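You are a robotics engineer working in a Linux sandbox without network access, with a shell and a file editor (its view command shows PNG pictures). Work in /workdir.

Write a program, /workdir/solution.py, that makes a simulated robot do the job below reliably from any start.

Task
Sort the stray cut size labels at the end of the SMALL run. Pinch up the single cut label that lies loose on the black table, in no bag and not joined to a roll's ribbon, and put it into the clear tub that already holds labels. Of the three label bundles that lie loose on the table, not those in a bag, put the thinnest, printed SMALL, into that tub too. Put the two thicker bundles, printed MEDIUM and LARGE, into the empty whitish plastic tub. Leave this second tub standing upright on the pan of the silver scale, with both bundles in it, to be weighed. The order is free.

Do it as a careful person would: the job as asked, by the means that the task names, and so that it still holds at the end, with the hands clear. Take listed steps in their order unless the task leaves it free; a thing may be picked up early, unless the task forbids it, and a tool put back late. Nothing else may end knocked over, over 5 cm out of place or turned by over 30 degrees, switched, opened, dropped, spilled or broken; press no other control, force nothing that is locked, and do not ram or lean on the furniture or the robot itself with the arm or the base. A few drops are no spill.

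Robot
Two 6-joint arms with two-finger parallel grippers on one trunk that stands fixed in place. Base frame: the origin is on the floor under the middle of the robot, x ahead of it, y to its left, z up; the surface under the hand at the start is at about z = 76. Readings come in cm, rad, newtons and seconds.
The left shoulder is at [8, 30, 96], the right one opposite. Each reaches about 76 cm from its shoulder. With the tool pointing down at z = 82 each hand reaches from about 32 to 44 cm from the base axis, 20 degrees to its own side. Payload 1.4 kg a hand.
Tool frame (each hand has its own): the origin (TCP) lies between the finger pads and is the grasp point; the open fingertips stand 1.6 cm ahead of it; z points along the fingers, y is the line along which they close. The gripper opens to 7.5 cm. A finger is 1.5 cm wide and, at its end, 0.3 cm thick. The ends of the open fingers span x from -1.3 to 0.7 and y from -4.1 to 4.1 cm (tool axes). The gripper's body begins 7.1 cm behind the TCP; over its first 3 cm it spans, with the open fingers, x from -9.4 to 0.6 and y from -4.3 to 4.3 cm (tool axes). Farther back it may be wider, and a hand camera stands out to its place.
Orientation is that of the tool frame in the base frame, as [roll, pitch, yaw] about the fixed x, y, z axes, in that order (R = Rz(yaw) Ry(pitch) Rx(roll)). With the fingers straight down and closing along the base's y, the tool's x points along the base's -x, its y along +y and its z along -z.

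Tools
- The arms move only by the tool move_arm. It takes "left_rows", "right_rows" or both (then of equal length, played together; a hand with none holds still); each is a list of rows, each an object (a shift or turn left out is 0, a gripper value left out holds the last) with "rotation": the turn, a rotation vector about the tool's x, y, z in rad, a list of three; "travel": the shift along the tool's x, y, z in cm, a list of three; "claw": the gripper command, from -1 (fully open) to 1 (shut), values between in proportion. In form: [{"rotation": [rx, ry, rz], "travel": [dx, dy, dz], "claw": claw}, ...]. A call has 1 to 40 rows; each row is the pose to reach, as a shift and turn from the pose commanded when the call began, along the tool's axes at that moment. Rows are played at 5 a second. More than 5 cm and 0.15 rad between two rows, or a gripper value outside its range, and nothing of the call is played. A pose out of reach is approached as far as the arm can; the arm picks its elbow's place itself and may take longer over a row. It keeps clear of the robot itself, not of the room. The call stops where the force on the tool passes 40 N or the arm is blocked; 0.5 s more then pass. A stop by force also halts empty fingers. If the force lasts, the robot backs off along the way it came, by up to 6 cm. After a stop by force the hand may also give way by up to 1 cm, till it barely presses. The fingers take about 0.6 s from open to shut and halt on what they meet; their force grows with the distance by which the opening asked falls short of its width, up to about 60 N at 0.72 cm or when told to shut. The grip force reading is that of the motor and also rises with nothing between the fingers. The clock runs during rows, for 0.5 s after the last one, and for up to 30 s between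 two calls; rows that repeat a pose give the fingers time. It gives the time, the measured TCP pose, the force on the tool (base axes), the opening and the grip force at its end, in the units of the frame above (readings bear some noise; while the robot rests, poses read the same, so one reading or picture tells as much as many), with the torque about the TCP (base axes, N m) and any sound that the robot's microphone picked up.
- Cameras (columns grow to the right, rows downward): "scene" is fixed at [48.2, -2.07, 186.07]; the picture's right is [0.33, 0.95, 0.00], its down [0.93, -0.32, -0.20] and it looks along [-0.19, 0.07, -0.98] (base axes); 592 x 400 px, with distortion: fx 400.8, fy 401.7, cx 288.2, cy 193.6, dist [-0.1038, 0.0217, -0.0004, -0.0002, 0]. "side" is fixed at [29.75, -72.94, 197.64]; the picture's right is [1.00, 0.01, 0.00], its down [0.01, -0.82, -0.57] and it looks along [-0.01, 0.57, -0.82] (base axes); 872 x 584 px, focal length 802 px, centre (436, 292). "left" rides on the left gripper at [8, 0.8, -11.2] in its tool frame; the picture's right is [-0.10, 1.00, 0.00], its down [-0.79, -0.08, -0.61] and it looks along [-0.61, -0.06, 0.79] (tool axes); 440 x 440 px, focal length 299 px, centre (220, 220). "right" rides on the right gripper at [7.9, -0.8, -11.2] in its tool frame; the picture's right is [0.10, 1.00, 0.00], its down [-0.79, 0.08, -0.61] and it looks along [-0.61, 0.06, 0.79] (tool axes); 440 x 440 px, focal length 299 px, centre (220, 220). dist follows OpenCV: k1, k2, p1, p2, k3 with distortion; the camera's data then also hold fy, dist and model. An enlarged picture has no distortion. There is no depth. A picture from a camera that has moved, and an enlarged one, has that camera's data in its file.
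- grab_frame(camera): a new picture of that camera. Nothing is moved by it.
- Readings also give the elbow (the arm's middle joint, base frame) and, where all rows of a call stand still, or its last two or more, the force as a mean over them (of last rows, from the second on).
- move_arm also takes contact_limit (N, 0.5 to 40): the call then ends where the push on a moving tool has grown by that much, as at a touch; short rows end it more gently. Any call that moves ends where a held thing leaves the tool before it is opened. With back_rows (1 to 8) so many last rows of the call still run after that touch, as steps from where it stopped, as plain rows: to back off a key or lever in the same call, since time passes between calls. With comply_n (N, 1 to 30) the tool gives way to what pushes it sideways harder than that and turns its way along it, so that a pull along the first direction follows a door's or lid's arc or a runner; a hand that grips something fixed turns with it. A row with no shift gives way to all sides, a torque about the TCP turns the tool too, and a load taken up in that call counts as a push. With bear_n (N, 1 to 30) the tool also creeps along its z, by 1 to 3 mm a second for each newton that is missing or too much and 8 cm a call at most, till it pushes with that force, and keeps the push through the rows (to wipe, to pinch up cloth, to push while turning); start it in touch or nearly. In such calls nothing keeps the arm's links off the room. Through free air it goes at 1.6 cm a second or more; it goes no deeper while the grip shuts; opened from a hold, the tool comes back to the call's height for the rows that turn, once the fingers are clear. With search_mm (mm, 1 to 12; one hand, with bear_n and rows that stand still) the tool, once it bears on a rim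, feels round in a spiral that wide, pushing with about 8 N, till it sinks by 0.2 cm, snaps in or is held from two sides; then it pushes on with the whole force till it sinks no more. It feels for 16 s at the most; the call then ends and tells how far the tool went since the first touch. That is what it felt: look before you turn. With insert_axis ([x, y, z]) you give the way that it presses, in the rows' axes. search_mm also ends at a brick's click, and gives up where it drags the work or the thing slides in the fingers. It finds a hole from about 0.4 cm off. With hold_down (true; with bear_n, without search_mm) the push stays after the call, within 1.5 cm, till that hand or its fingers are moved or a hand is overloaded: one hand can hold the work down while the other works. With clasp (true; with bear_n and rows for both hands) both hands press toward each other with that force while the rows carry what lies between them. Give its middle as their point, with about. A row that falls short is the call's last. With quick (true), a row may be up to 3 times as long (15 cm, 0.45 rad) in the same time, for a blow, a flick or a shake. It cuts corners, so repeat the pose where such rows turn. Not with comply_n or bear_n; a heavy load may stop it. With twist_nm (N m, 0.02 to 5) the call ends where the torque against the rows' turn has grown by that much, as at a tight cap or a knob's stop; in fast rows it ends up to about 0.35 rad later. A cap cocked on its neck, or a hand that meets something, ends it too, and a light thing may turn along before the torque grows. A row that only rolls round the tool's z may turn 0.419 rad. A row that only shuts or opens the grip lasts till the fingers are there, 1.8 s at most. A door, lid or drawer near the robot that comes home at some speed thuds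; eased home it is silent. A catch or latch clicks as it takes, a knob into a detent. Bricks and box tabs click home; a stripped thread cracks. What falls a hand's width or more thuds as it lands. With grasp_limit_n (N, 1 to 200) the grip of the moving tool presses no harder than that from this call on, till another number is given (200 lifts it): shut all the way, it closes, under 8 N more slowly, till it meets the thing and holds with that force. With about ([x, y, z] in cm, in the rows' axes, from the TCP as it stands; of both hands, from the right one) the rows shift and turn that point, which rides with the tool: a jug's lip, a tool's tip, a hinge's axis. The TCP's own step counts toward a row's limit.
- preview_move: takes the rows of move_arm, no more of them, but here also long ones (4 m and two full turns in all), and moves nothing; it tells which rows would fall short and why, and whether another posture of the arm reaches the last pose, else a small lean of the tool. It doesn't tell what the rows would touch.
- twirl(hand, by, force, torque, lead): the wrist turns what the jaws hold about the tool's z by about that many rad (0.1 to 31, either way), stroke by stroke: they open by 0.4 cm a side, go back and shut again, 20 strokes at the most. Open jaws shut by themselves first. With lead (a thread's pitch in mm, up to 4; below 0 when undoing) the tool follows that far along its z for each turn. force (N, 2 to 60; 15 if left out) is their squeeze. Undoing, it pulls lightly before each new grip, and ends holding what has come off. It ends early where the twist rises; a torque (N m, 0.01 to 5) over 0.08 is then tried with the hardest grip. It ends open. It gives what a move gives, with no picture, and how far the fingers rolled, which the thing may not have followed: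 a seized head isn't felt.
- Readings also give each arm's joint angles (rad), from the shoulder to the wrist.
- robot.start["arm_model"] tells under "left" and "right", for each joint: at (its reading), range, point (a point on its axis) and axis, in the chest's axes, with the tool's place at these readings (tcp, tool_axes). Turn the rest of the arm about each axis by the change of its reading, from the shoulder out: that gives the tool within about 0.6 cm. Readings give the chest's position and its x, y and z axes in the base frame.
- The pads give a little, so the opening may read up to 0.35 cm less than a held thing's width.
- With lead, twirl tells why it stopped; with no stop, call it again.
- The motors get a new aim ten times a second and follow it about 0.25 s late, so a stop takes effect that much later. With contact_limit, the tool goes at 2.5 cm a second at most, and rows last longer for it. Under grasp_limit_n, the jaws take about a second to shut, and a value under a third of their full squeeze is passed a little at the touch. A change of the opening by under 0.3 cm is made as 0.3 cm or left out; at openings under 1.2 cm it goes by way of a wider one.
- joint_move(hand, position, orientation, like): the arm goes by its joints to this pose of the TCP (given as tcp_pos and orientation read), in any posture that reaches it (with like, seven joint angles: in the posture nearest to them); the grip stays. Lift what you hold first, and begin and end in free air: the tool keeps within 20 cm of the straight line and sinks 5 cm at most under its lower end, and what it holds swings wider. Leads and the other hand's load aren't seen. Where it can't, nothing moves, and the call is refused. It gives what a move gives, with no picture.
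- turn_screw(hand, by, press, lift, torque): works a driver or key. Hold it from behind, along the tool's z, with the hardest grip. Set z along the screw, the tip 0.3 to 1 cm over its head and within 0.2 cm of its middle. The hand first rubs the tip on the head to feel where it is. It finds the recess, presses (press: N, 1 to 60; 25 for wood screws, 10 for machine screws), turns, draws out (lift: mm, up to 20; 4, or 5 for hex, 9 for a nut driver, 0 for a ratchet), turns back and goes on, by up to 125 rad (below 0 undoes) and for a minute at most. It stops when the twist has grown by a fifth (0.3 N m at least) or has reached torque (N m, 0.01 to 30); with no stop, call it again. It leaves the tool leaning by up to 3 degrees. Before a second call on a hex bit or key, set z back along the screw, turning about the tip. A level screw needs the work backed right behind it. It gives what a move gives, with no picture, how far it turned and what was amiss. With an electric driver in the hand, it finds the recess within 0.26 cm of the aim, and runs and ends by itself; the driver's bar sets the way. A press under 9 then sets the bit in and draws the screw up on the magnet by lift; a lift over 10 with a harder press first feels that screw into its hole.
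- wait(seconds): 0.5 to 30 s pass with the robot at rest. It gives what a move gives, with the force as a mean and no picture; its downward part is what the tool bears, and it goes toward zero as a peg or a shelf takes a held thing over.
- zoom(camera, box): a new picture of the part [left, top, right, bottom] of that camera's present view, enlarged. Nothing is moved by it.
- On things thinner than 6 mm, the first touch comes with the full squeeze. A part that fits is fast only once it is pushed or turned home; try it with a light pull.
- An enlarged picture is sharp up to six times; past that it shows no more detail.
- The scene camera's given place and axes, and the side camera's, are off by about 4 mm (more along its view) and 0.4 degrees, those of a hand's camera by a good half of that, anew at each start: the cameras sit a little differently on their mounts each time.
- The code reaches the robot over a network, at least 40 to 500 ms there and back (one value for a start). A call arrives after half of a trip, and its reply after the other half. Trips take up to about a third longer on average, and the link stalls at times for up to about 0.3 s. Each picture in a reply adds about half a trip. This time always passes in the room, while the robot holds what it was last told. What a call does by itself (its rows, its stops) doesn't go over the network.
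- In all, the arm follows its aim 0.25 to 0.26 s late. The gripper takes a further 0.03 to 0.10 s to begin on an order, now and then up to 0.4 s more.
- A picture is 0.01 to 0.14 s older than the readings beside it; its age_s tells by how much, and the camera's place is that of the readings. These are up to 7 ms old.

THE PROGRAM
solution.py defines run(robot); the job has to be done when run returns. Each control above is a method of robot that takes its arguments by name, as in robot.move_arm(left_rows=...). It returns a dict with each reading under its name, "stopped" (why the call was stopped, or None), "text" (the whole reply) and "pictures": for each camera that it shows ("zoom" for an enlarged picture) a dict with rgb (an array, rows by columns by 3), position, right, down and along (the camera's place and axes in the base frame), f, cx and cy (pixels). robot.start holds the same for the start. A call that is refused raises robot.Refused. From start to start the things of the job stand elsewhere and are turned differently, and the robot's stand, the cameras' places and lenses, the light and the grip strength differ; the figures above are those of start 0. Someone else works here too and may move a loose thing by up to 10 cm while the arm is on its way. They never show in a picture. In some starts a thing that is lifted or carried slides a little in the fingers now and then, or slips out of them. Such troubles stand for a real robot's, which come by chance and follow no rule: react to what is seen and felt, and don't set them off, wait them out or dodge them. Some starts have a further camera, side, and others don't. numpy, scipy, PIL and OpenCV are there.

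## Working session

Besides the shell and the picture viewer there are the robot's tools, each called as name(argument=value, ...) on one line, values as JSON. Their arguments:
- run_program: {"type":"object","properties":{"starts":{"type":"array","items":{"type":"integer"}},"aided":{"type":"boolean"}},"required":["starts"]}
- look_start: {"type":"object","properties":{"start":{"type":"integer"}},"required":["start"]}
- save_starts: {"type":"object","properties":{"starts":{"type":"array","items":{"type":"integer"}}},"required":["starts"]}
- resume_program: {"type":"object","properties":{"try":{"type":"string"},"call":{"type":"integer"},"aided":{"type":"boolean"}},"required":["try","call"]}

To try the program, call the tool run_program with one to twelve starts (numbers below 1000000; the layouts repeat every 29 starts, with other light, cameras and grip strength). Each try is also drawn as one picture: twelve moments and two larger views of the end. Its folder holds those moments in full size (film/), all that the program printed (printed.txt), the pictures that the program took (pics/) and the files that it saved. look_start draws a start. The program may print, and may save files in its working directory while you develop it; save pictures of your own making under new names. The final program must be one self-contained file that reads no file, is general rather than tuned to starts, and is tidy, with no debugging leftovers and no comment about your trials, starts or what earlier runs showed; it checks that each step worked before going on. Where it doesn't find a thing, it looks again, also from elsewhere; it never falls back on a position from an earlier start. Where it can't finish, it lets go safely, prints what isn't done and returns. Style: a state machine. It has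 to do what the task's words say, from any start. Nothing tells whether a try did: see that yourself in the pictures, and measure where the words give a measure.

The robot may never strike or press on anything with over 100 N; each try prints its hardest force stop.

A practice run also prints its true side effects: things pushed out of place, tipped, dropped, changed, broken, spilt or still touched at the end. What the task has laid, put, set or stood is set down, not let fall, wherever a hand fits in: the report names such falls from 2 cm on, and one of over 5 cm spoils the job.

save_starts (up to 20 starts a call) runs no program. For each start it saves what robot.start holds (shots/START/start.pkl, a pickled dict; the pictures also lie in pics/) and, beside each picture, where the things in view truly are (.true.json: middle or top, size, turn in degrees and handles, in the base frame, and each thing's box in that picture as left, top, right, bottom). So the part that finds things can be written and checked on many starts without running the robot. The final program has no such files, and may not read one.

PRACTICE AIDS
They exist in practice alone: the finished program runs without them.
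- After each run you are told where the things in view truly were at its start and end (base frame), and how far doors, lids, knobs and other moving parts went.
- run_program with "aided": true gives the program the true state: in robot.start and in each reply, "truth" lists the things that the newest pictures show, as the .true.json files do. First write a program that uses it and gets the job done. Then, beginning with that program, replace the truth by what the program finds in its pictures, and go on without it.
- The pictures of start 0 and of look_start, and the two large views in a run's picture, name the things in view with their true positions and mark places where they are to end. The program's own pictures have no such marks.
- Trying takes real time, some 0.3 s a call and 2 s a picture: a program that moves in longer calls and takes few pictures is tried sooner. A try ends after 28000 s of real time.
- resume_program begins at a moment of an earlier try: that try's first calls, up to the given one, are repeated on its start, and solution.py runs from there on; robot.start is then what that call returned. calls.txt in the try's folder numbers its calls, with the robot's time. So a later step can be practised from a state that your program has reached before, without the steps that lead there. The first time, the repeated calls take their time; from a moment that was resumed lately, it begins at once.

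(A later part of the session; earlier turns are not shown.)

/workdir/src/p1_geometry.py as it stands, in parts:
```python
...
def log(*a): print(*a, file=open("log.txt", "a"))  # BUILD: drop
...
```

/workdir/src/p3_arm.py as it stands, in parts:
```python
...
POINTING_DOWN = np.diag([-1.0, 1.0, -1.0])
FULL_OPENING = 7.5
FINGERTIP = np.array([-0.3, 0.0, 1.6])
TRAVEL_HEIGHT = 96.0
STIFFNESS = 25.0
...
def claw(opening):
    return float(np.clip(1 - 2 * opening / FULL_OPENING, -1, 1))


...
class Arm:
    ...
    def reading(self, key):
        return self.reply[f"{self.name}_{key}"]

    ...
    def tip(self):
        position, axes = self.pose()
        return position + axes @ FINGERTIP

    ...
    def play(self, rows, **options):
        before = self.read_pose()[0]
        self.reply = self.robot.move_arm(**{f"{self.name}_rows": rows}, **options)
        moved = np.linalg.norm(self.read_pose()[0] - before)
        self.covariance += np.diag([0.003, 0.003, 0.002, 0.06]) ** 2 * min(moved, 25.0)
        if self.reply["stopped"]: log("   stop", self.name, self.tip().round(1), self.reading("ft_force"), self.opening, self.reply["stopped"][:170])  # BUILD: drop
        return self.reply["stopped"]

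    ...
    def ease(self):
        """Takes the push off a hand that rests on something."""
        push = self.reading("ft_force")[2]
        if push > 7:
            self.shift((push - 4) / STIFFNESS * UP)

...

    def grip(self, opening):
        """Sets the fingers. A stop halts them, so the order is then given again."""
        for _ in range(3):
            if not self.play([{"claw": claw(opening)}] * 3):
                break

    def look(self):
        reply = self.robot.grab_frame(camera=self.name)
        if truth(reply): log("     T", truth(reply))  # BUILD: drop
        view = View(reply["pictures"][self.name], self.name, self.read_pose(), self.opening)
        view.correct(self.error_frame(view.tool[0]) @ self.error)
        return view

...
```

```bash
cd /workdir; cat src/p6*
```

```text
from p5_scene import *  # BUILD: drop
import time  # BUILD: drop

Load = namedtuple("Load", "width outline position axes")
Pick = namedtuple("Pick", "merit arm grasp")

HOME = {"label": "label tub", "SMALL": "label tub", "MEDIUM": "spare tub", "LARGE": "spare tub", "spare tub": "scale"}
ATTEMPTS, SETBACKS = 7, 35
PINCH_PUSH = 16


class Job:
    """The state machine. Each state is a method that returns the next state."""

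    def __init__(self, robot):
        self.robot = robot
        self.scene = Scene(robot)
        self.arms = [Arm(robot, "left"), Arm(robot, "right")]
        self.todo = set(HOME)
        self.attempts = Counter()
        self.tried = []
        self.relaid = set()
        self.item = self.grasp = self.load = None

    def run(self):
        state, setbacks = self.survey, 0
        while state:
            log(state.__name__, self.item, max(arm.reply["clock"] for arm in self.arms), round(time.process_time()))  # BUILD: drop
            try:
                state = state()
            except (Setback, self.robot.Refused) as setback:
                print(f"{self.item or 'start'}: {setback}")
                log("SETBACK", self.item, setback)  # BUILD: drop
                setbacks += 1
                state = self.recover if setbacks < SETBACKS else self.finish

    # Helpers

    def arm_for(self, item):
        """The arm on the side of the tub that the item goes into."""
        tub = self.scene[item if item == "spare tub" else HOME[item]]
        return min(self.arms, key=lambda arm: np.linalg.norm(arm.kinematics.points[0] - tub.top))

    def best_pick(self, item):
        """How to take the item up: with the arm that will bring it to its tub, or else with the other one."""
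        stack = self.scene[item]
        failed = [grasp for earlier, grasp in self.tried if earlier.distance(stack) < 0.7]
        for arm in sorted(self.arms, key=lambda arm: arm is not self.arm_for(item)):
            merit, grasp = plan_grasp(arm, stack, self.scene.obstacles(item), failed)
            if grasp is not None:
                return Pick(merit, arm, grasp)
        return None

    def merit(self, item):
        """How good a moment it is to deal with the item. The spare tub waits for its bundles unless it is in the way."""
        if item == "spare tub":
            waiting = [name for name in self.todo & {"MEDIUM", "LARGE"} if self.attempts[name] < ATTEMPTS]
            return -30.0 if waiting else 50.0
        if not {item, HOME[item]} <= self.scene.seen:
            return -20.0
        pick = self.best_pick(item)
        if pick is None:
            return -40.0
        return 100.0 if item == "label" else pick.merit - 0.5 * self.attempts[item]

    def holding(self):
        return self.load is not None and self.arm.opening > 0.4 * self.load.width

    def leeway(self):
        """How far from its surveyed place a hand may see a thing; more once a second survey has found it there."""
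        return 2.8 if self.attempts[self.item] < 2 else 5.0

    def sight(self, thing, tolerance):
        seen = self.arm.sight(thing, tolerance)
        if seen is None:
            raise Setback(f"the {'tub' if isinstance(thing, Tub) else 'item'} is not where it was")
        return seen

    def sight_tub(self, tub, axes):
        """Looks at the tub's rim from before and above it. Returns the tub as this arm sees it."""
        self.arm.travel(tub.top + 5 * behind(axes) + 8.5 * UP, axes)
        return self.sight(tub, self.leeway())

    def close_in(self):
        """Brings the open fingers to just over the item, looking at each step. Returns the item as last seen."""
        arm, grasp, stack = self.arm, self.grasp, self.scene[self.item]
        self.tried.append((stack, grasp))
        position, axes, _ = grasp_pose(stack, grasp)
        arm.travel(backed_off(position, axes, TRAVEL_HEIGHT - position[2]), axes)
        arm.grip(grasp.opening)
        stack = self.sight(stack, self.leeway())
        for above, within in ((4.3, 0.6), (0.75, 0.25)):
            position, axes, cover = grasp_pose(stack, grasp)
            hover = max(cover, 0) + above + 2.5 * stack.roughness
            arm.go(backed_off(position, axes, hover), axes, pace=2.0, within=within)
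            stack = self.sight(stack, 1.2)
        return stack

    def let_go(self):
        """Lowers what the hand holds till it rests, and opens the fingers."""
        if self.holding():
            position, axes = self.arm.pose()
            self.arm.feel(np.append(position[:2], TABLE + 2.0), axes)
        self.load = None
        if self.arm.opening < 6.0:
            self.arm.grip(max(self.arm.opening + 0.8, 3.6))

    # States

    def survey(self):
        """Takes stock of the table and of what is still to do."""
        for arm in self.arms:
            arm.park()
        self.scene.survey(self.todo)
        self.todo.update(self.scene.seen & set(HOME))
        if "spare tub" in self.scene.seen and self.scene.off_pan(self.scene["spare tub"]) < 1.3:
            self.todo.discard("spare tub")
        return self.choose

    def choose(self):
        items = sorted(item for item in self.todo if self.attempts[item] < ATTEMPTS)
        if not items:
            return self.finish
        self.item = max(items, key=self.merit)
        self.attempts[self.item] += 1
        if not {self.item, HOME[self.item]} <= self.scene.seen:
            return self.search
        return self.prepare

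    def search(self):
        """Looks for what the survey missed: with the side camera, then with the hands from several places."""
        needed = {self.item, HOME[self.item]}
        if "side" in self.robot.start["pictures"]:
            self.scene.scan(self.scene.grab("side"), needed)
        for (arm, side), x, y in itertools.product(zip(self.arms, (1, -1)), (32, 46), (32, 10)):
            if needed <= self.scene.seen:
                break
            if arm is not self.arm:
                self.arm.park()
                self.arm = arm
            position = np.array([x, y * side, TRAVEL_HEIGHT + 2])
            arm.travel(position, attitude(arm.kinematics.azimuth(position), 0.1))
            self.scene.scan(arm.look(), needed)
        if not needed <= self.scene.seen:
            self.attempts[self.item] += 2
            raise Setback(f"the {' and the '.join(needed - self.scene.seen)} cannot be found")
        return self.prepare

    def prepare(self):
        """Picks the arm and, if the error of its readings is in doubt, measures it on the nearest tub's rim."""
        pick = Pick(0, self.arm_for(self.item), None) if self.item == "spare tub" else self.best_pick(self.item)
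        if pick is None:
            raise Setback("no hand can get at it")
        _, self.arm, self.grasp = pick
        log("  grasp", round(pick.merit, 2), pick.grasp and np.round(pick.grasp, 2), pick.arm.name)  # BUILD: drop
        for arm in self.arms:
            if arm is not self.arm:
                arm.park()
        if self.item == "spare tub":
            return self.lift_tub
        if self.arm.in_doubt:
            tubs = [self.scene[name] for name in self.scene.seen & {"label tub", "spare tub"}]
            tub = min(tubs, key=lambda tub: np.linalg.norm(self.arm.kinematics.points[0] - tub.top))
            self.sight_tub(tub, attitude(self.arm.kinematics.azimuth(tub.top), 0.45))
        return self.pinch_label if self.item == "label" else self.grasp_bundle

    def pinch_label(self):
        """One fingertip pins an end of the label to the table while the other rolls it up from the far end."""
        arm, label = self.arm, self.close_in()
        position, axes, _ = grasp_pose(label, self.grasp)
        arm.go(position + 0.5 * UP, axes, pace=1.5, within=0.15)
        for stride in np.linspace(0.4, 1.2, 8):
            arm.play([{}] * 11, bear_n=PINCH_PUSH)
            log("  bear", (turn(-label.yaw * UP) @ (arm.tip() - label.top)).round(2), arm.reading("ft_force"))  # BUILD: drop
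            steps = np.append(np.arange(arm.opening - stride, 0.2, -stride), [0] * 4)
            if not arm.play([{"claw": claw(step)} for step in steps], bear_n=PINCH_PUSH):
                break
        position, axes = arm.pose()
        arm.move(position + 5 * UP, axes, pace=1.0)
        self.load = Load(0.2, box_outline((-2.3, 1.7), (-0.8, 0.8), (-0.3, 3.2)), position, axes)
        log("  pinched", arm.opening, arm.tip().round(1)); arm.look()  # BUILD: drop
        if not self.holding():
            raise Setback("the pinch missed it")
        return self.deposit

    def grasp_bundle(self):
        arm, grasp, stack = self.arm, self.grasp, self.close_in()
        position, axes, cover = grasp_pose(stack, grasp)
        if arm.feel(position, axes, resting=9) > max(cover - 0.4, 1.25) + stack.slack[4]:
            raise Setback("the fingers met something")
        arm.ease()
        arm.grip(0)
        log("  gripped", arm.opening, arm.tip().round(2)); arm.look()  # BUILD: drop
        sizes = [span(stack, grasp.spin)] if stack.printed else [stack.length, stack.width, stack.height]
        width = min(sizes, key=lambda size: abs(size - arm.opening))
        if abs(arm.opening - width) > 0.6:
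            arm.grip(grasp.opening)
            raise Setback("the grip missed it")
        position, axes = arm.pose()
        a, b = stack.length / 2, stack.width / 2
        outline = (stack.place(box_outline((-a, a), (-b, b), (0, 1))) - position) @ axes
        self.load = Load(width, outline, position, axes)
        arm.go(backed_off(position, axes, TRAVEL_HEIGHT - position[2]), axes, pace=2.0)
        return self.deposit if arm is self.arm_for(self.item) else self.put_down

    def deposit(self):
        """Lowers the held item to the tub's floor, or onto what lies there, and lets go of it."""
        arm, load, home = self.arm, self.load, HOME[self.item]
        tub, opening = self.scene[home], max(load.width + 0.8, 3.2)
        fill = sum(THICKNESS[name] for name in THICKNESS if HOME[name] == home and name not in self.todo)
        floor = tub.level + fill + (0.7 if home == "label tub" else 0.3)
        entry = plan_entry(arm, tub, floor, load.outline, opening, self.scene.obstacles(self.item, home))
        if entry is None:
            raise Setback("the hand cannot get into the tub")
        fall = entry.height - THICKNESS.get(self.item, 1.6) / 2
        log("  entry", entry.offset.round(1), entry.axes[:, 2].round(2), "fall", round(fall, 2))  # BUILD: drop
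        if fall > 2.5 and self.item in THICKNESS and self.item not in self.relaid:
            self.relaid.add(self.item)
            return self.put_down
        tub = self.sight_tub(tub, entry.axes)
        hang = -(load.outline @ entry.axes.T)[:, 2].min()
        arm.go(tub.top + [*entry.offset[:2], hang + 2.0], entry.axes, within=0.5)
        tub = self.sight(tub, 1.5)
        if arm.feel(tub.top + [*entry.offset[:2], -0.5], entry.axes, 0.6) > 1.2:
            raise Setback("the hand met the rim")
        tub = self.sight(tub, 1.0)
        arm.feel(tub.top + [*entry.offset[:2], -2.0], entry.axes, 0.25, resting=7)
        if not self.holding():
            raise Setback("it slipped from the fingers")
        short = arm.feel(tub.top + entry.offset, entry.axes, 0.45, resting=7)
        log("  down", round(short, 2), arm.tip().round(2), arm.reading("ft_force"), arm.opening); arm.look()  # BUILD: drop
        if short > 2.5 and self.attempts[self.item] < 3:
            raise Setback("the hand was stopped above the tub's floor")
        arm.grip(opening)
        arm.shift(4.5 * UP + 0.8 * behind(entry.axes), pace=1.0, within=1.0)
        arm.grip(0)
        log("  empty?", arm.opening); arm.look()  # BUILD: drop
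        if self.holding():
            raise Setback("it is still between the fingers")
        self.load = None
        self.todo.remove(self.item)
        return self.verify

    def verify(self):
        """The item has left the hand. It is in its tub if the tub's floor has changed and it is seen nowhere else."""
        before = self.scene.floor_picture(HOME[self.item])
        self.survey()
        change = cv2.GaussianBlur(np.abs(self.scene.floor_picture(HOME[self.item]) - before), (0, 0), 4).max()
        log("  floor change", round(change))  # BUILD: drop
        if change > 7 and self.item not in self.scene.seen:
            self.todo.discard(self.item)
        elif self.item not in self.todo:
            self.todo.add(self.item)
            return self.survey
        return self.choose

    def put_down(self):
        """Lays the held item on a roomy spot of the table, where it can be grasped afresh."""
        arm, load, taker = self.arm, self.load, self.arm_for(self.item)
        points = np.vstack([hand_outline(FULL_OPENING), load.outline])
        for spot in self.scene.free_spots(load.position[:2]):
            position = np.append(spot, load.position[2])
            axes = turn((arm.kinematics.azimuth(position) - arm.kinematics.azimuth(load.position)) * UP) @ load.axes
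            if (room(position + points @ axes.T, self.scene.obstacles(self.item)) > 1.5
                    and all(arm.reaches(position + height * UP, axes, 0.15) for height in (0, 8))
                    and taker.reaches(position + 8 * UP, attitude(taker.kinematics.azimuth(position)), 0.2)):
                break
        else:
            position, axes = load.position, load.axes
        log("  spot", position.round(1))  # BUILD: drop
        arm.travel(backed_off(position, axes, TRAVEL_HEIGHT - position[2]), axes)
        arm.go(backed_off(position, axes, 3.0), axes, pace=2.0, within=0.8)
        arm.feel(position, axes, 0.5)
        arm.grip(max(load.width + 1.5, 4.2))
        self.load = None
        arm.go(backed_off(position, axes, 7), axes, pace=2.0)
        return self.survey

    def lift_tub(self):
        """Pinches the spare tub's wall at the rim and lifts it a little higher than the pan."""
        arm, scale, tub = self.arm, self.scene["scale"], self.scene["spare tub"]
        goal = Tub(scale.pan, scale.top[2])
        carry = plan_carry(arm, tub, goal, self.scene.obstacles("spare tub"))
        log("  carry", carry and np.round(carry, 2))  # BUILD: drop
        if carry is None:
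            raise Setback("the arm cannot take it to the scale")
        seen = self.sight_tub(tub, attitude(carry.bearing + carry.side * np.pi / 2, 0.45))
        arm.grip(3.6)
        for above, within in ((5.5, 0.6), (3.8, 0.3)):
            position, axes = rim_pose(seen, *carry[:3])
            arm.go(position + above * UP, axes, within=within)
            seen = self.sight(seen, 1.5)
        if arm.feel(*rim_pose(seen, *carry[:3])) > 0.8:
            raise Setback("the fingers met the rim")
        arm.grip(0)
        log("  rim gripped", arm.opening, arm.tip().round(2))  # BUILD: drop
        if not 0.1 < arm.opening < 1.2:
            raise Setback("the grip missed the rim")
        position, axes = arm.pose()
        spun = turn(carry.spin * UP)
        self.load = Load(0.3, None, goal.top + (seen.top - tub.top) + spun @ (position - seen.top), spun @ axes)
        arm.go(position + (goal.level - tub.level + 2.4) * UP, axes, pace=1.0, within=0.6)
        arm.look()  # BUILD: drop
        return self.stand_tub

    def stand_tub(self):
        arm, position, axes = self.arm, self.load.position, self.load.axes
        arm.go(position + 2.4 * UP, axes, pace=1.2, within=0.6)
        arm.feel(position + 1.5 * UP, axes, 0.3, resting=7)
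        arm.look()  # BUILD: drop
        if not self.holding():
            raise Setback("it slipped from the fingers")
        short = arm.feel(position - 0.2 * UP, axes, 0.6, resting=7)
        log("  set", round(short, 2), arm.reading("ft_force"))  # BUILD: drop
        arm.grip(3.0)
        self.load = None
        arm.shift(4 * UP, pace=1.2)
        arm.look()  # BUILD: drop
        return self.survey

    def recover(self):
        """After a setback: goes on with what is still in the hand, or else starts afresh."""
        arm, carried = self.arm, self.load is not None and self.item in ITEMS
        if carried and self.holding():
            self.attempts[self.item] += 1
            arm.park()
            self.scene.survey(set())
            going_on = self.attempts[self.item] <= ATTEMPTS and arm is self.arm_for(self.item)
            return self.deposit if going_on else self.put_down
        self.let_go()
        arm.rise()
        arm.doubt()
        return self.verify if carried else self.survey

    def finish(self):
        """Frees the hands, draws them clear and reports."""
        with contextlib.suppress(Setback, self.robot.Refused):
            if self.load is not None:
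                self.let_go()
            for arm in self.arms:
                arm.park()
        for item in sorted(self.todo):
            print(f"Not done: the {item} is not at the {HOME[item]}.")
        if not self.todo:
            print("Done.")


def run(robot):
    Job(robot).run()
```

```bash
cd /workdir; cp -r src /tmp/src_029; python3 - <<'EOF'
import re
p='src/p3_arm.py'; s=open(p).read()
old='''    def grip(self, opening):
        """Sets the fingers. A stop halts them, so the order is then given again."""
        for _ in range(3):
            if not self.play([{"claw": claw(opening)}] * 3):
                break
'''
new='''    def grip(self, opening, squeeze=FULL_SQUEEZE):
        """Sets the fingers. A stop halts them, so the order is then given again."""
        for _ in range(3):
            if not self.play([{"claw": claw(opening)}] * 3, grasp_limit_n=squeeze):
                break
'''
assert old in s
s=s.replace(old,new).replace("FULL_OPENING = 7.5\n","FULL_OPENING = 7.5\nLIGHT_SQUEEZE, FULL_SQUEEZE = 15, 200\n")
open(p,'w').write(s)
p='src/p6_job.py'; s=open(p).read()
old='''        arm.ease()
        arm.grip(0)
        log("  gripped", arm.opening, arm.tip().round(2)); arm.look()  # BUILD: drop
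'''
new='''        arm.ease()
        arm.grip(0, LIGHT_SQUEEZE)
        log("  light", arm.opening, arm.tip().round(2), arm.reading("ft_force"), arm.reading("grip_force"))  # BUILD: drop
        arm.ease()
        arm.grip(0)
        log("  gripped", arm.opening, arm.tip().round(2), arm.reading("ft_force"), arm.reading("grip_force")); arm.look()  # BUILD: drop
'''
assert old in s
s=s.replace(old,new)
open(p,'w').write(s)
EOF
python3 dev/build.py --dev; cat dev/build.py; grep -h "grasp \|40 N" runs/027_start112/log.txt runs/027_start114/log.txt runs/029_start118/log.txt | cut -c1-120; cat runs/029_start118/printed.txt
```

```text
import sys,glob
keep='--dev' in sys.argv
parts=[]
for f in sorted(glob.glob('/workdir/src/p*.py')):
    L=[l for l in open(f).read().split('\n') if not('# BUILD: drop' in l and (not keep or l.startswith('from p')))]
    parts.append('\n'.join(L).strip('\n'))
open('/workdir/solution.py','w').write('\n\n\n'.join(parts)+'\n')
  grasp 0.56 [ 1.57  0.    0.   -0.85  5.3 ] right
  grasp 2.78 [0.   0.17 0.   0.   6.4 ] left
  grasp 2.48 [0.  0.  0.  0.  6.4] right
  grasp 0.75 [4.71 0.17 0.24 0.   7.3 ] left
   stop left [28.9 21.1 77.3] [-0.5, 0.6, 2.7] 5.77 stopped in row 1 (left hand): the force on the tool passed its limit
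  grasp 1.1 [ 1.57  0.17 -0.12  0.    7.3 ] left
  grasp 0 None left
  grasp 0.56 [ 1.57  0.    0.   -0.85  5.3 ] right
  grasp 2.12 [3.14 0.   0.   1.   6.4 ] right
  grasp 1.49 [1.57 0.17 0.   0.   7.3 ] left
  grasp 2.82 [0.   0.17 0.   0.   6.4 ] left
  grasp 0.46 [ 4.71 -0.17  0.24  0.    7.3 ] left
  grasp -1.55 [ 1.57 -0.17 -0.24  0.    7.3 ] left
   stop left [31.2 25.9 77. ] [-0.7, 1.6, 2.6] 5.77 stopped in row 1 (left hand): the force on the tool passed its limit
  grasp 0 None left
  grasp 0.53 [ 1.57  0.    0.   -0.85  5.3 ] right
  grasp 2.78 [3.14 0.17 0.   0.   6.4 ] left
  grasp 2.2 [ 0.    0.17  0.   -1.    5.3 ] right
  grasp 2.04 [0.   0.17 0.24 0.   5.3 ] left
   stop left [35.3 13.4 77.3] [0.0, 0.1, 1.4] 3.45 stopped in row 1 (left hand): the force on the tool passed its limit 
  grasp 0 None left
Done.
```

run_program(starts=[112,114,118])

```text
start 112: the program ran to its end; ended at 276 s after 186 calls; force stops 0; side effects: none; picture: runs/030_start112/film.png
truly, at the start (base frame, cm): single cut label middle [27.5, -20.0, 76.0], its own corners [[26.4, -16.9, 76.0], [24.2, -19.6, 76.0], [28.6, -23.1, 76.1], [30.8, -20.3, 76.0]], 100% lying open; label tub middle [47.3, -19.2, 81.9], turned -90.0 degrees; bundle of 100 SMALL labels middle [27.5, 12.1, 76.8], turned 30.0 degrees; bundle of 150 MEDIUM labels middle [29.2, 21.8, 77.2], turned -98.0 degrees; spare tub middle [42.0, 22.0, 81.9], turned -90.0 degrees; bundle of 200 LARGE labels middle [34.5, 38.6, 77.6], turned -25.0 degrees; kitchen scale pan top [59.0, 26.8, 77.8], turned 0.0 degrees; fourth label of the ribbon middle [38.1, -25.7, 80.9], its own corners [[36.0, -23.7, 80.1], [35.5, -27.2, 80.1], [40.3, -27.8, 80.3], [40.8, -24.3, 80.3]], 99% lying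 open; label roll middle [38.1, -25.7, 78.7], turned -97.0 degrees; third label of the ribbon middle [40.2, -26.0, 77.8], its own corners [[40.8, -24.3, 80.3], [40.4, -27.8, 80.3], [38.2, -27.5, 76.0], [38.7, -24.1, 76.0]], 54% lying open; brand label middle [39.5, -34.2, 76.9], its own corners [[37.5, -36.9, 76.8], [40.9, -37.1, 77.0], [41.3, -31.5, 76.5], [37.8, -31.3, 76.3]], 100% lying open; brand label middle [39.2, -33.8, 76.7], its own corners [[38.4, -30.5, 76.3], [36.0, -33.0, 76.4], [39.9, -37.0, 76.8], [42.4, -34.5, 77.0]], 100% lying open; care label middle [42.6, -32.3, 76.5], its own corners [[43.7, -35.4, 76.8], [45.9, -32.6, 76.5], [41.5, -29.2, 76.4], [39.3, -31.8, 76.2]], 100% lying open; size label middle [41.2, -32.9, 76.4], its own corners [[42.0, -29.7, 76.3], [38.7, -30.8, 76.1], [40.3, -36.1, 76.4], [43.7, -35.0, 76.7]], 100% lying open; brand label middle [40.1, -31.6, 76.1], its own corners [[43.3, -32.3, 76.1], [42.2, -29.0, 76.1], [36.8, -30.8, 76.2], [38.0, -34.1, 76.2]], 100% lying open; brand label middle [42.7, -34.8, 77.1], its own corners [[39.7, -33.6, 77.2], [40.3, -37.1, 77.1], [45.8, -36.0, 76.6], [45.2, -32.6, 76.9]], 100% lying open
truly, at the end (base frame, cm): single cut label middle [47.6, -18.5, 76.9], its own corners [[50.8, -18.4, 77.4], [48.9, -21.3, 76.8], [44.7, -18.8, 76.6], [46.2, -15.7, 77.0]], 100% lying open; label tub middle [47.1, -19.5, 81.9], turned -91.0 degrees; bundle of 100 SMALL labels middle [46.2, -20.1, 77.5], turned -79.0 degrees; bundle of 150 MEDIUM labels middle [59.5, 25.7, 82.6], turned -26.0 degrees; spare tub middle [59.8, 26.2, 83.7], turned -96.0 degrees; bundle of 200 LARGE labels middle [59.2, 26.5, 79.8], turned -120.0 degrees; kitchen scale pan top [59.0, 26.8, 77.8], turned 0.0 degrees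; concrete weight middle [38.2, 61.1, 78.6], turned -90.0 degrees; care label middle [36.8, -42.0, 76.2], its own corners [[37.6, -45.2, 76.3], [40.1, -42.7, 76.3], [36.1, -38.7, 76.0], [33.6, -41.2, 76.1]], 100% lying open; brand label middle [33.9, -37.9, 76.1], its own corners [[33.4, -34.6, 76.0], [30.7, -36.9, 76.1], [34.4, -41.1, 76.1], [37.0, -38.9, 76.1]], 100% lying open; care label middle [38.9, -43.2, 76.2], its own corners [[41.5, -45.2, 76.0], [41.9, -41.8, 76.1], [36.3, -41.0, 76.0], [35.9, -44.6, 76.2]], 100% lying open; size label middle [35.0, -36.7, 76.8], its own corners [[34.2, -39.8, 76.7], [37.5, -38.7, 76.4], [35.8, -33.4, 77.2], [32.5, -34.5, 77.4]], 100% lying open; care label middle [33.1, -34.8, 76.7], its own corners [[30.1, -33.4, 76.6], [30.4, -36.8, 76.6], [36.0, -36.2, 76.4], [35.6, -32.7, 76.3]], 100% lying open; care label middle [35.3, -37.3, 76.2], its own corners [[33.2, -34.7, 76.2], [32.0, -38.0, 76.2], [37.3, -39.9, 76.2], [38.5, -36.6, 76.2]], 100% lying open; size label middle [33.0, -34.9, 76.3], its own corners [[29.8, -34.2, 76.7], [30.9, -37.5, 76.5], [36.3, -35.6, 76.3], [35.1, -32.3, 76.2]], 100% lying open; care label middle [37.6, -38.6, 76.4], its own corners [[40.4, -40.3, 76.4], [40.3, -36.8, 76.6], [34.7, -37.0, 76.3], [34.8, -40.5, 76.1]], 100% lying open
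truly, parts that move: kitchen scale tare button slides from 0 (shut) to 2 (open) mm: -0 at the start, -0 to -0 on the way, -0 at the end; top thread box lid turns from 0 (shut) to 150 (open) degrees: -0 at the start, -0 to -0 on the way, -0 at the end; middle thread box lid turns from 0 (shut) to 150 (open) degrees: -0 at the start, -0 to -0 on the way, -0 at the end
Done.

start 114: the program ran to its end; ended at 336 s after 244 calls; force stops 0; side effects: none; picture: runs/030_start114/film.png
truly, at the start (base frame, cm): single cut label middle [27.5, -20.0, 76.0], its own corners [[26.4, -16.9, 76.0], [24.2, -19.6, 76.0], [28.6, -23.1, 76.1], [30.8, -20.3, 76.0]], 100% lying open; label tub middle [47.3, -19.2, 81.9], turned -90.0 degrees; bundle of 100 SMALL labels middle [26.1, 12.7, 76.8], turned -165.0 degrees; bundle of 150 MEDIUM labels middle [29.9, 19.1, 77.2], turned -94.0 degrees; spare tub middle [42.0, 22.0, 81.9], turned -90.0 degrees; bundle of 200 LARGE labels middle [26.3, 27.7, 77.6], turned -78.0 degrees; kitchen scale pan top [59.0, 26.8, 77.8], turned 0.0 degrees; fourth label of the ribbon middle [38.1, -25.7, 80.9], its own corners [[36.0, -23.7, 80.1], [35.5, -27.2, 80.1], [40.3, -27.8, 80.3], [40.8, -24.3, 80.3]], 99% lying open; label roll middle [38.1, -25.7, 78.7], turned -97.0 degrees; third label of the ribbon middle [40.2, -26.0, 77.8], its own corners [[40.8, -24.3, 80.3], [40.4, -27.8, 80.3], [38.2, -27.5, 76.0], [38.7, -24.1, 76.0]], 54% lying open; brand label middle [39.5, -34.2, 76.9], its own corners [[37.5, -36.9, 76.8], [40.9, -37.1, 77.0], [41.3, -31.5, 76.5], [37.8, -31.3, 76.3]], 100% lying open; brand label middle [39.2, -33.8, 76.7], its own corners [[38.4, -30.5, 76.3], [36.0, -33.0, 76.4], [39.9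, -37.0, 76.8], [42.4, -34.5, 77.0]], 100% lying open; care label middle [42.6, -32.3, 76.5], its own corners [[43.7, -35.4, 76.8], [45.9, -32.6, 76.5], [41.5, -29.2, 76.4], [39.3, -31.8, 76.2]], 100% lying open; size label middle [41.2, -32.9, 76.4], its own corners [[42.0, -29.7, 76.3], [38.7, -30.8, 76.1], [40.3, -36.1, 76.4], [43.7, -35.0, 76.7]], 100% lying open; brand label middle [40.1, -31.6, 76.1], its own corners [[43.3, -32.3, 76.1], [42.2, -29.0, 76.1], [36.8, -30.8, 76.2], [38.0, -34.1, 76.2]], 100% lying open; brand label middle [42.7, -34.8, 77.1], its own corners [[39.7, -33.6, 77.2], [40.3, -37.1, 77.1], [45.8, -36.0, 76.6], [45.2, -32.6, 76.9]], 100% lying open
truly, at the end (base frame, cm): single cut label middle [47.7, -20.0, 76.8], its own corners [[48.5, -16.9, 76.8], [45.2, -18.0, 76.7], [46.8, -23.0, 77.3], [50.2, -22.0, 77.4]], 100% lying open; label tub middle [47.6, -18.9, 81.9], turned -94.0 degrees; bundle of 100 SMALL labels middle [47.5, -19.0, 77.5], turned 98.0 degrees; bundle of 150 MEDIUM labels middle [59.6, 26.9, 82.6], turned -19.0 degrees; spare tub middle [59.6, 26.8, 83.7], turned -97.0 degrees; bundle of 200 LARGE labels middle [59.2, 27.1, 79.8], turned -105.0 degrees; kitchen scale pan top [59.0, 26.8, 77.8], turned 0.0 degrees; concrete weight middle [38.2, 61.1, 78.6], turned -90.0 degrees; care label middle [36.8, -42.0, 76.2], its own corners [[37.6, -45.2, 76.3], [40.1, -42.7, 76.3], [36.1, -38.7, 76.0], [33.6, -41.2, 76.1]], 100% lying open; brand label middle [33.9, -37.9, 76.1], its own corners [[33.4, -34.6, 76.0], [30.7, -36.9, 76.1], [34.4, -41.1, 76.1], [37.0, -38.9, 76.1]], 100% lying open; care label middle [38.9, -43.2, 76.2], its own corners [[41.5, -45.2, 76.0], [41.9, -41.8, 76.1], [36.3, -41.0, 76.0], [35.9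, -44.6, 76.2]], 100% lying open; size label middle [35.0, -36.7, 76.8], its own corners [[34.2, -39.8, 76.7], [37.5, -38.7, 76.4], [35.8, -33.4, 77.2], [32.5, -34.5, 77.4]], 100% lying open; care label middle [33.1, -34.8, 76.7], its own corners [[30.1, -33.4, 76.6], [30.4, -36.8, 76.6], [36.0, -36.2, 76.4], [35.6, -32.7, 76.3]], 100% lying open; care label middle [35.3, -37.3, 76.2], its own corners [[33.2, -34.7, 76.2], [32.0, -38.0, 76.2], [37.3, -39.9, 76.2], [38.5, -36.6, 76.2]], 100% lying open; size label middle [33.0, -34.9, 76.3], its own corners [[29.8, -34.2, 76.7], [30.9, -37.5, 76.5], [36.3, -35.6, 76.3], [35.1, -32.3, 76.2]], 100% lying open; care label middle [37.6, -38.6, 76.4], its own corners [[40.4, -40.3, 76.4], [40.3, -36.8, 76.6], [34.7, -37.0, 76.3], [34.8, -40.5, 76.1]], 100% lying open
truly, parts that move: kitchen scale tare button slides from 0 (shut) to 2 (open) mm: -0 at the start, -0 to -0 on the way, -0 at the end; top thread box lid turns from 0 (shut) to 150 (open) degrees: -0 at the start, -0 to -0 on the way, -0 at the end; middle thread box lid turns from 0 (shut) to 150 (open) degrees: -0 at the start, -0 to -0 on the way, -0 at the end
MEDIUM: the left arm stopped in row 7 (left hand): the held thing left the tool; the commanded pose is now the measured one
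Done.

start 118: the program ran to its end; ended at 299 s after 200 calls; force stops 0; side effects: none; picture: runs/030_start118/film.png
truly, at the start (base frame, cm): single cut label middle [32.5, -25.0, 76.0], its own corners [[31.4, -21.9, 76.0], [29.2, -24.6, 76.0], [33.6, -28.1, 76.1], [35.8, -25.3, 76.0]], 100% lying open; label tub middle [52.3, -24.2, 81.9], turned -90.0 degrees; bundle of 100 SMALL labels middle [34.0, 6.0, 76.8], turned -90.0 degrees; bundle of 150 MEDIUM labels middle [35.1, 14.6, 77.2], turned 180.0 degrees; spare tub middle [47.0, 17.0, 81.9], turned -90.0 degrees; bundle of 200 LARGE labels middle [36.6, 33.5, 77.6], turned 145.0 degrees; kitchen scale pan top [64.0, 21.8, 77.8], turned 0.0 degrees; fourth label of the ribbon middle [43.1, -30.7, 80.9], its own corners [[41.0, -28.7, 80.1], [40.5, -32.2, 80.1], [45.3, -32.8, 80.3], [45.8, -29.3, 80.3]], 99% lying open; label roll middle [43.1, -30.7, 78.7], turned -97.0 degrees; third label of the ribbon middle [45.2, -31.0, 77.8], its own corners [[45.8, -29.3, 80.3], [45.4, -32.8, 80.3], [43.2, -32.5, 76.0], [43.7, -29.1, 76.0]], 54% lying open; second label of the ribbon middle [40.6, -30.4, 76.0], its own corners [[43.6, -29.1, 76.0], [43.2, -32.5, 76.0], [37.6, -31.8, 76.0], [38.1, -28.4, 76.0]], 100% lying open; end label of the ribbon middle [35.0, -29.7, 76.0], its own corners [[38.0, -28.4, 76.0], [37.6, -31.8, 76.0], [32.0, -31.1, 76.0], [32.4, -27.7, 76.0]], 100% lying open; care label middle [41.2, -38.0, 76.2], its own corners [[44.5, -38.6, 76.0], [43.3, -35.4, 76.1], [38.0, -37.2, 76.1], [39.2, -40.5, 76.2]], 100% lying open; brand label middle [45.1, -36.6, 76.1], its own corners [[48.3, -37.3, 76.1], [47.2, -34.0, 76.1], [41.8, -35.8, 76.2], [43.0, -39.1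, 76.2]], 100% lying open; care label middle [38.1, -39.8, 76.7], its own corners [[35.1, -38.4, 76.6], [35.4, -41.8, 76.6], [41.0, -41.2, 76.4], [40.6, -37.7, 76.3]], 100% lying open; brand label middle [44.2, -38.8, 76.7], its own corners [[43.4, -35.5, 76.3], [41.0, -38.0, 76.4], [44.9, -42.0, 76.8], [47.4, -39.5, 77.0]], 100% lying open
truly, at the end (base frame, cm): single cut label middle [53.2, -25.1, 76.7], its own corners [[54.5, -22.1, 76.8], [51.0, -22.7, 76.7], [52.0, -27.9, 76.8], [55.4, -27.4, 76.8]], 100% lying open; label tub middle [53.1, -24.2, 81.9], turned -90.0 degrees; bundle of 100 SMALL labels middle [53.7, -24.3, 77.5], turned -86.0 degrees; bundle of 150 MEDIUM labels middle [62.9, 21.4, 82.6], turned 67.0 degrees; spare tub middle [64.0, 21.1, 83.7], turned -96.0 degrees; bundle of 200 LARGE labels middle [63.3, 21.5, 79.8], turned 66.0 degrees; kitchen scale pan top [64.0, 21.8, 77.8], turned 0.0 degrees; concrete weight middle [43.2, 56.1, 78.6], turned -90.0 degrees; brand label middle [38.9, -42.9, 76.1], its own corners [[38.4, -39.6, 76.0], [35.7, -41.9, 76.1], [39.4, -46.1, 76.1], [42.0, -43.9, 76.1]], 100% lying open; care label middle [38.1, -39.8, 76.7], its own corners [[35.1, -38.4, 76.6], [35.4, -41.8, 76.6], [41.0, -41.2, 76.4], [40.6, -37.7, 76.3]], 100% lying open; size label middle [38.0, -39.9, 76.3], its own corners [[34.8, -39.2, 76.7], [35.9, -42.5, 76.5], [41.3, -40.6, 76.3], [40.1, -37.3, 76.2]], 100% lying open; size label middle [40.0, -41.7, 76.8], its own corners [[39.2, -44.8, 76.7], [42.5, -43.7, 76.4], [40.8, -38.4, 77.2], [37.5, -39.5, 77.4]], 100% lying open; care label middle [41.8, -47.0, 76.2], its own corners [[42.6, -50.2, 76.3], [45.1, -47.7, 76.3], [41.1, -43.7, 76.0], [38.6, -46.2, 76.1]], 100% lying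 open; care label middle [40.3, -42.3, 76.2], its own corners [[38.2, -39.7, 76.2], [37.0, -43.0, 76.2], [42.3, -44.9, 76.2], [43.5, -41.6, 76.2]], 100% lying open; brand label middle [39.3, -39.7, 76.1], its own corners [[38.5, -42.9, 76.1], [41.8, -41.9, 76.0], [40.2, -36.5, 76.1], [36.9, -37.5, 76.1]], 100% lying open; care label middle [43.9, -48.2, 76.2], its own corners [[46.5, -50.2, 76.0], [46.9, -46.8, 76.1], [41.3, -46.0, 76.0], [40.9, -49.6, 76.2]], 100% lying open
truly, parts that move: kitchen scale tare button slides from 0 (shut) to 2 (open) mm: -0 at the start, -0 to -0 on the way, -0 at the end; top thread box lid turns from 0 (shut) to 150 (open) degrees: -0 at the start, -0 to -0 on the way, -0 at the end
MEDIUM: the item is not where it was
Done.
```

```bash
cd /workdir; grep -h "light\|gripped" runs/030_start11*/log.txt; echo; grep -n -B22 -A30 "SETBACK" runs/030_start114/log.txt | cut -c1-220
```

```text
  light 3.45 [34.57 39.24 77.08] [-2.2, -1.3, 1.0] 14.0
  gripped 3.42 [34.58 39.24 77.08] [-1.7, -1.2, 1.4] 49.5
  light 3.48 [26.91 13.54 76.12] [-0.4, -1.2, 2.0] 14.3
  gripped 3.42 [26.9  13.54 76.12] [-0.4, -0.5, 1.7] 50.2
  light 5.89 [29.21 21.1  77.27] [-0.2, 0.0, 3.0] 12.6
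  gripped 5.83 [29.22 21.1  77.27] [0.9, -0.7, 3.7] 49.6
  rim gripped 0.38 [39.44 15.46 85.06]
  light 3.46 [26.18 12.05 76.1 ] [-0.2, -0.5, 3.8] 16.0
  gripped 3.39 [26.17 12.05 76.1 ] [-0.8, -1.5, 2.5] 55.9
  light 5.6 [25.75 27.76 77.21] [2.2, 0.0, 1.2] 11.6
  gripped 5.53 [25.75 27.78 77.2 ] [2.3, -1.0, 0.5] 55.9
  light 3.46 [33.8  41.21 77.03] [-1.5, -0.5, 2.5] 14.8
  gripped 3.39 [33.8  41.23 77.03] [-0.2, -0.2, 0.7] 56.3
  light 5.92 [30.39 18.63 77.09] [-1.7, -0.9, 6.5] 11.8
  gripped 5.84 [30.4  18.63 77.1 ] [-1.5, 1.4, 5.2] 56.7
  light 5.71 [27.92 17.86 76.77] [-1.2, 0.0, 6.9] 12.1
  gripped 5.67 [27.92 17.86 76.76] [-1.0, 2.0, 8.1] 54.3
  rim gripped 0.38 [40.34 15.59 85.1 ]
  light 3.48 [36.49 33.95 76.98] [1.3, -1.1, 0.3] 12.5
  gripped 3.4 [36.48 33.95 76.98] [1.7, -1.0, 1.6] 53.7
  light 3.45 [34.01  6.02 76.7 ] [0.4, 1.6, 6.8] 16.7
  gripped 3.4 [34.    6.02 76.7 ] [0.7, 1.6, 6.8] 53.1
  light 3.5 [36.2  21.9  76.62] [0.2, 1.9, 6.7] 12.6
  gripped 3.45 [36.19 21.9  76.61] [-1.6, 1.5, 5.8] 54.4
  rim gripped 0.38 [42.74 10.93 85.07]

94-  entry [-1.3  0.3 -7.4] [ 0.33 -0.08 -0.94] fall 1.66
95-  sight Tub [42.21, 21.59, 0.0] n 2 s 0.83 [-1.9  1.1] 0.23 [38.1 22.1 95.1]
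96-  sight Tub [42.3, 22.05, 0.0] n 2 s 0.85 [-2.1  0.8] 0.24 [41.8 21.6 91.7]
97-  sight Tub [42.19, 22.08, 0.0] n 1 s 0.96 [-2.1  0.8] 0.26 [42.3 22.2 86.3]
98-  down 0.09 [41.79 22.17 79.02] [0.3, 0.7, 0.7] 3.39
99-  empty? 0.0
100-verify LARGE 208.5 16
101-  stack MEDIUM [30.5 18.1] m 0.93 0.92 s 1.00 MEDIUM [0.51 0.7  0.35] red 0.42 dark 1.00
102-  stack label [ 39.2 -26.8] m 0.80 0.77 s 0.61 SMALL [0.86 0.28 0.33] red 0.01 dark 0.78
103-  floor change 66
104-choose LARGE 214.2 18
105-prepare MEDIUM 214.2 18
106-  grasp 0.46 [ 4.71 -0.17  0.24  0.    7.3 ] left
107-grasp_bundle MEDIUM 214.2 18
108-  sight Stack [30.26, 18.04, -0.16] n 1 s 1.00 [-1.2  0.9] 0.21 [25.9 15.8 94.2]
109-  sight Stack [30.48, 18.33, -0.16] n 1 s 1.00 [-1.1  0. ] 0.15 [28.9 17.4 82.3]
110-  sight Stack [30.38, 18.46, -0.17] n 1 s 1.00 [-0.8 -0.1] 0.08 [30.3 18.3 78.9]
111-   feel [-0.13 -0.11  0.41] [-2.8, -1.6, 6.9] [0.763, 0.305, 0.0, 2.419, 0.316, 1.861, -1.016] 
112-   feel [-0.11 -0.11  0.35] [-5.5, -1.3, 12.7] [0.759, 0.311, 0.0, 2.414, 0.321, 1.857, -1.021] 
113-  light 5.92 [30.39 18.63 77.09] [-1.7, -0.9, 6.5] 11.8
114-  gripped 5.84 [30.4  18.63 77.1 ] [-1.5, 1.4, 5.2] 56.7
115-   stop left [27.4 17.5 87.1] [-0.2, 0.5, -0.5] 0.0 stopped in row 7 (left hand): the held thing left the tool; the commanded pose is now the measured one
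116:SETBACK MEDIUM the left arm stopped in row 7 (left hand): the held thing left the tool; the commanded pose is now the measured one
117-recover MEDIUM 238.6 18
118-verify MEDIUM 241.7 18
119-  stack MEDIUM [28.6 17.7] m 0.92 0.95 s 0.88 MEDIUM [0.56 0.68 0.3 ] red 0.42 dark 1.00
120-  stack label [ 39.2 -26.8] m 0.80 0.77 s 0.60 SMALL [0.86 0.28 0.32] red 0.01 dark 0.78
121-  floor change 1
122-choose MEDIUM 248.3 20
123-prepare MEDIUM 248.3 20
124-  grasp 1.26 [4.71 0.17 0.12 0.   7.3 ] left
125-  sight Tub [42.29, 21.76, 0.0] n 2 s 0.91 [-2.5  1. ] 0.22 [38.5 22.3 95. ]
126-grasp_bundle MEDIUM 254.2 20
127-  sight Stack [28.2, 17.5, 6.0] n 1 s 1.00 [-2.3  1.2] 0.2 [27.8 21.  94.6]
128-  sight Stack [28.26, 17.63, 6.0] n 1 s 1.00 [-2.   1.4] 0.19 [27.6 18.7 83. ]
129-  sight Stack [28.31, 17.78, 6.0] n 1 s 1.00 [-1.8  1.5] 0.16 [28.2 17.8 79.1]
130-   feel [-0.13  0.05  0.37] [-0.7, 1.4, 8.0] [0.595, 0.168, 0.0, 2.532, 0.274, 1.484, -1.251] 
131-   feel [-0.08  0.11  0.38] [-0.6, 1.3, 14.8] [0.593, 0.168, 0.0, 2.532, 0.271, 1.489, -1.241] 
132-  light 5.71 [27.92 17.86 76.77] [-1.2, 0.0, 6.9] 12.1
133-  gripped 5.67 [27.92 17.86 76.76] [-1.0, 2.0, 8.1] 54.3
134-deposit MEDIUM 273.4 20
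135-  entry [-0.3  0.1 -5.4] [ 0.33 -0.08 -0.94] fall 0.69
136-  sight Tub [42.31, 21.93, 0.0] n 2 s 0.74 [-1.9  1.5] 0.26 [38.1 21.8 95.2]
137-  sight Tub [42.36, 22.3, 0.0] n 2 s 0.83 [-2.  1.] 0.23 [42.8 21.7 91.3]
138-   feel [0.61 0.03 0.5 ] [0.1, -0.3, 1.9] [0.218, 0.283, 0.0, 1.927, 0.552, 1.597, -0.028] 
139-  sight Tub [42.23, 22.22, 0.0] n 1 s 0.89 [-2.   0.7] 0.28 [42.9 22.3 85.8]
140-  down 0.09 [42.72 22.04 81.06] [0.8, 0.4, 3.0] 5.63
141-  empty? 0.0
142-verify MEDIUM 292.2 21
143-  stack label [ 39.2 -26.8] m 0.79 0.77 s 0.61 SMALL [0.86 0.28 0.33] red 0.01 dark 0.78
144-  floor change 74
145-choose MEDIUM 297.7 22
146-prepare spare tub 297.7 22
```

View /workdir/runs/030_start114/film.png

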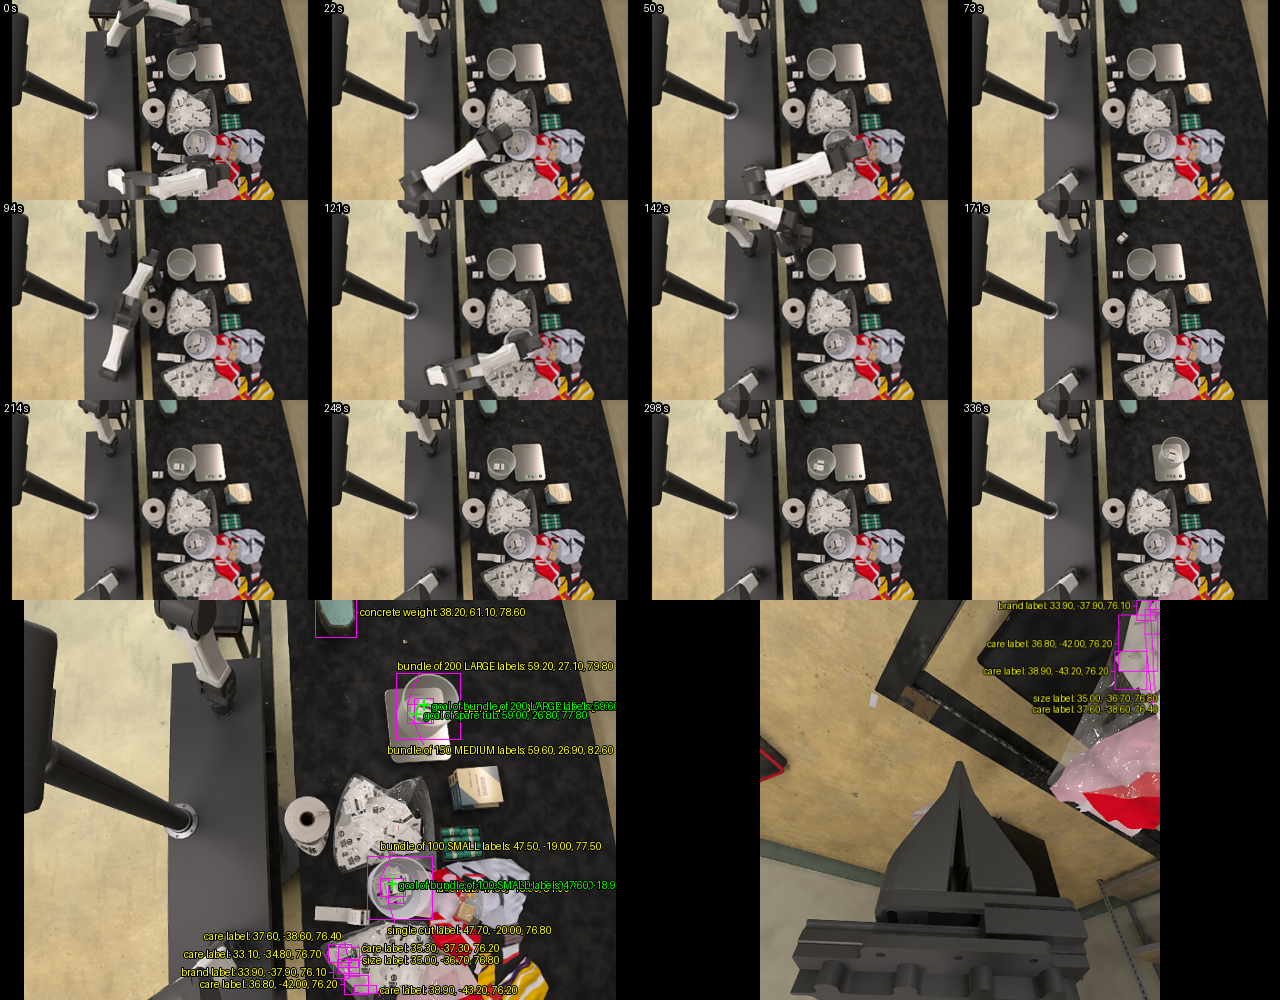

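```bash
cd /workdir; awk '$0 ~ /23[0-9]\./ || $0 ~ /22[5-9]\./' runs/030_start114/calls.txt | cut -c1-200; ls runs/030_start114/pics | grep png | tail -45 | tr '\n' ' '
```

```text
161 226.8 s move_arm
162 227.7 s move_arm
163 227.8 s grab_frame
164 229.2 s move_arm
165 229.3 s grab_frame
166 230.7 s move_arm
167 231.7 s move_arm
168 232.7 s move_arm
169 234.9 s move_arm
170 236.0 s move_arm
171 236.1 s grab_frame
172 238.6 s move_arm
147_zoom.png 150_left.png 154_left.png 156_left.png 160_left.png 164_left.png 166_left.png 168_left.png 172_left.png 177_left.png 181_scene.png 182_zoom.png 183_zoom.png 184_zoom.png 187_left.png 191_left.png 193_left.png 199_left.png 205_scene.png 206_zoom.png 207_zoom.png 208_zoom.png 210_left.png 213_left.png 216_left.png 218_left.png 224_left.png 228_left.png 230_left.png 233_left.png 236_left.png 241_left.png 245_scene.png 246_zoom.png 247_zoom.png 249_left.png 252_left.png 255_left.png 261_left.png 265_left.png 270_left.png 275_scene.png 276_zoom.png 277_zoom.png 278_zoom.png 
```

```bash
cd /workdir; python3 - <<'EOF'
from PIL import Image
names=['191_left','193_left','199_left','216_left','218_left','224_left']
im=Image.new('RGB',(1320,880))
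for i,n in enumerate(names):
    im.paste(Image.open(f'runs/030_start114/pics/{n}.png').convert('RGB'),((i%3)*440,(i//3)*440))
im.save('v/slip114.png')
EOF
```

```text
(no output)
```

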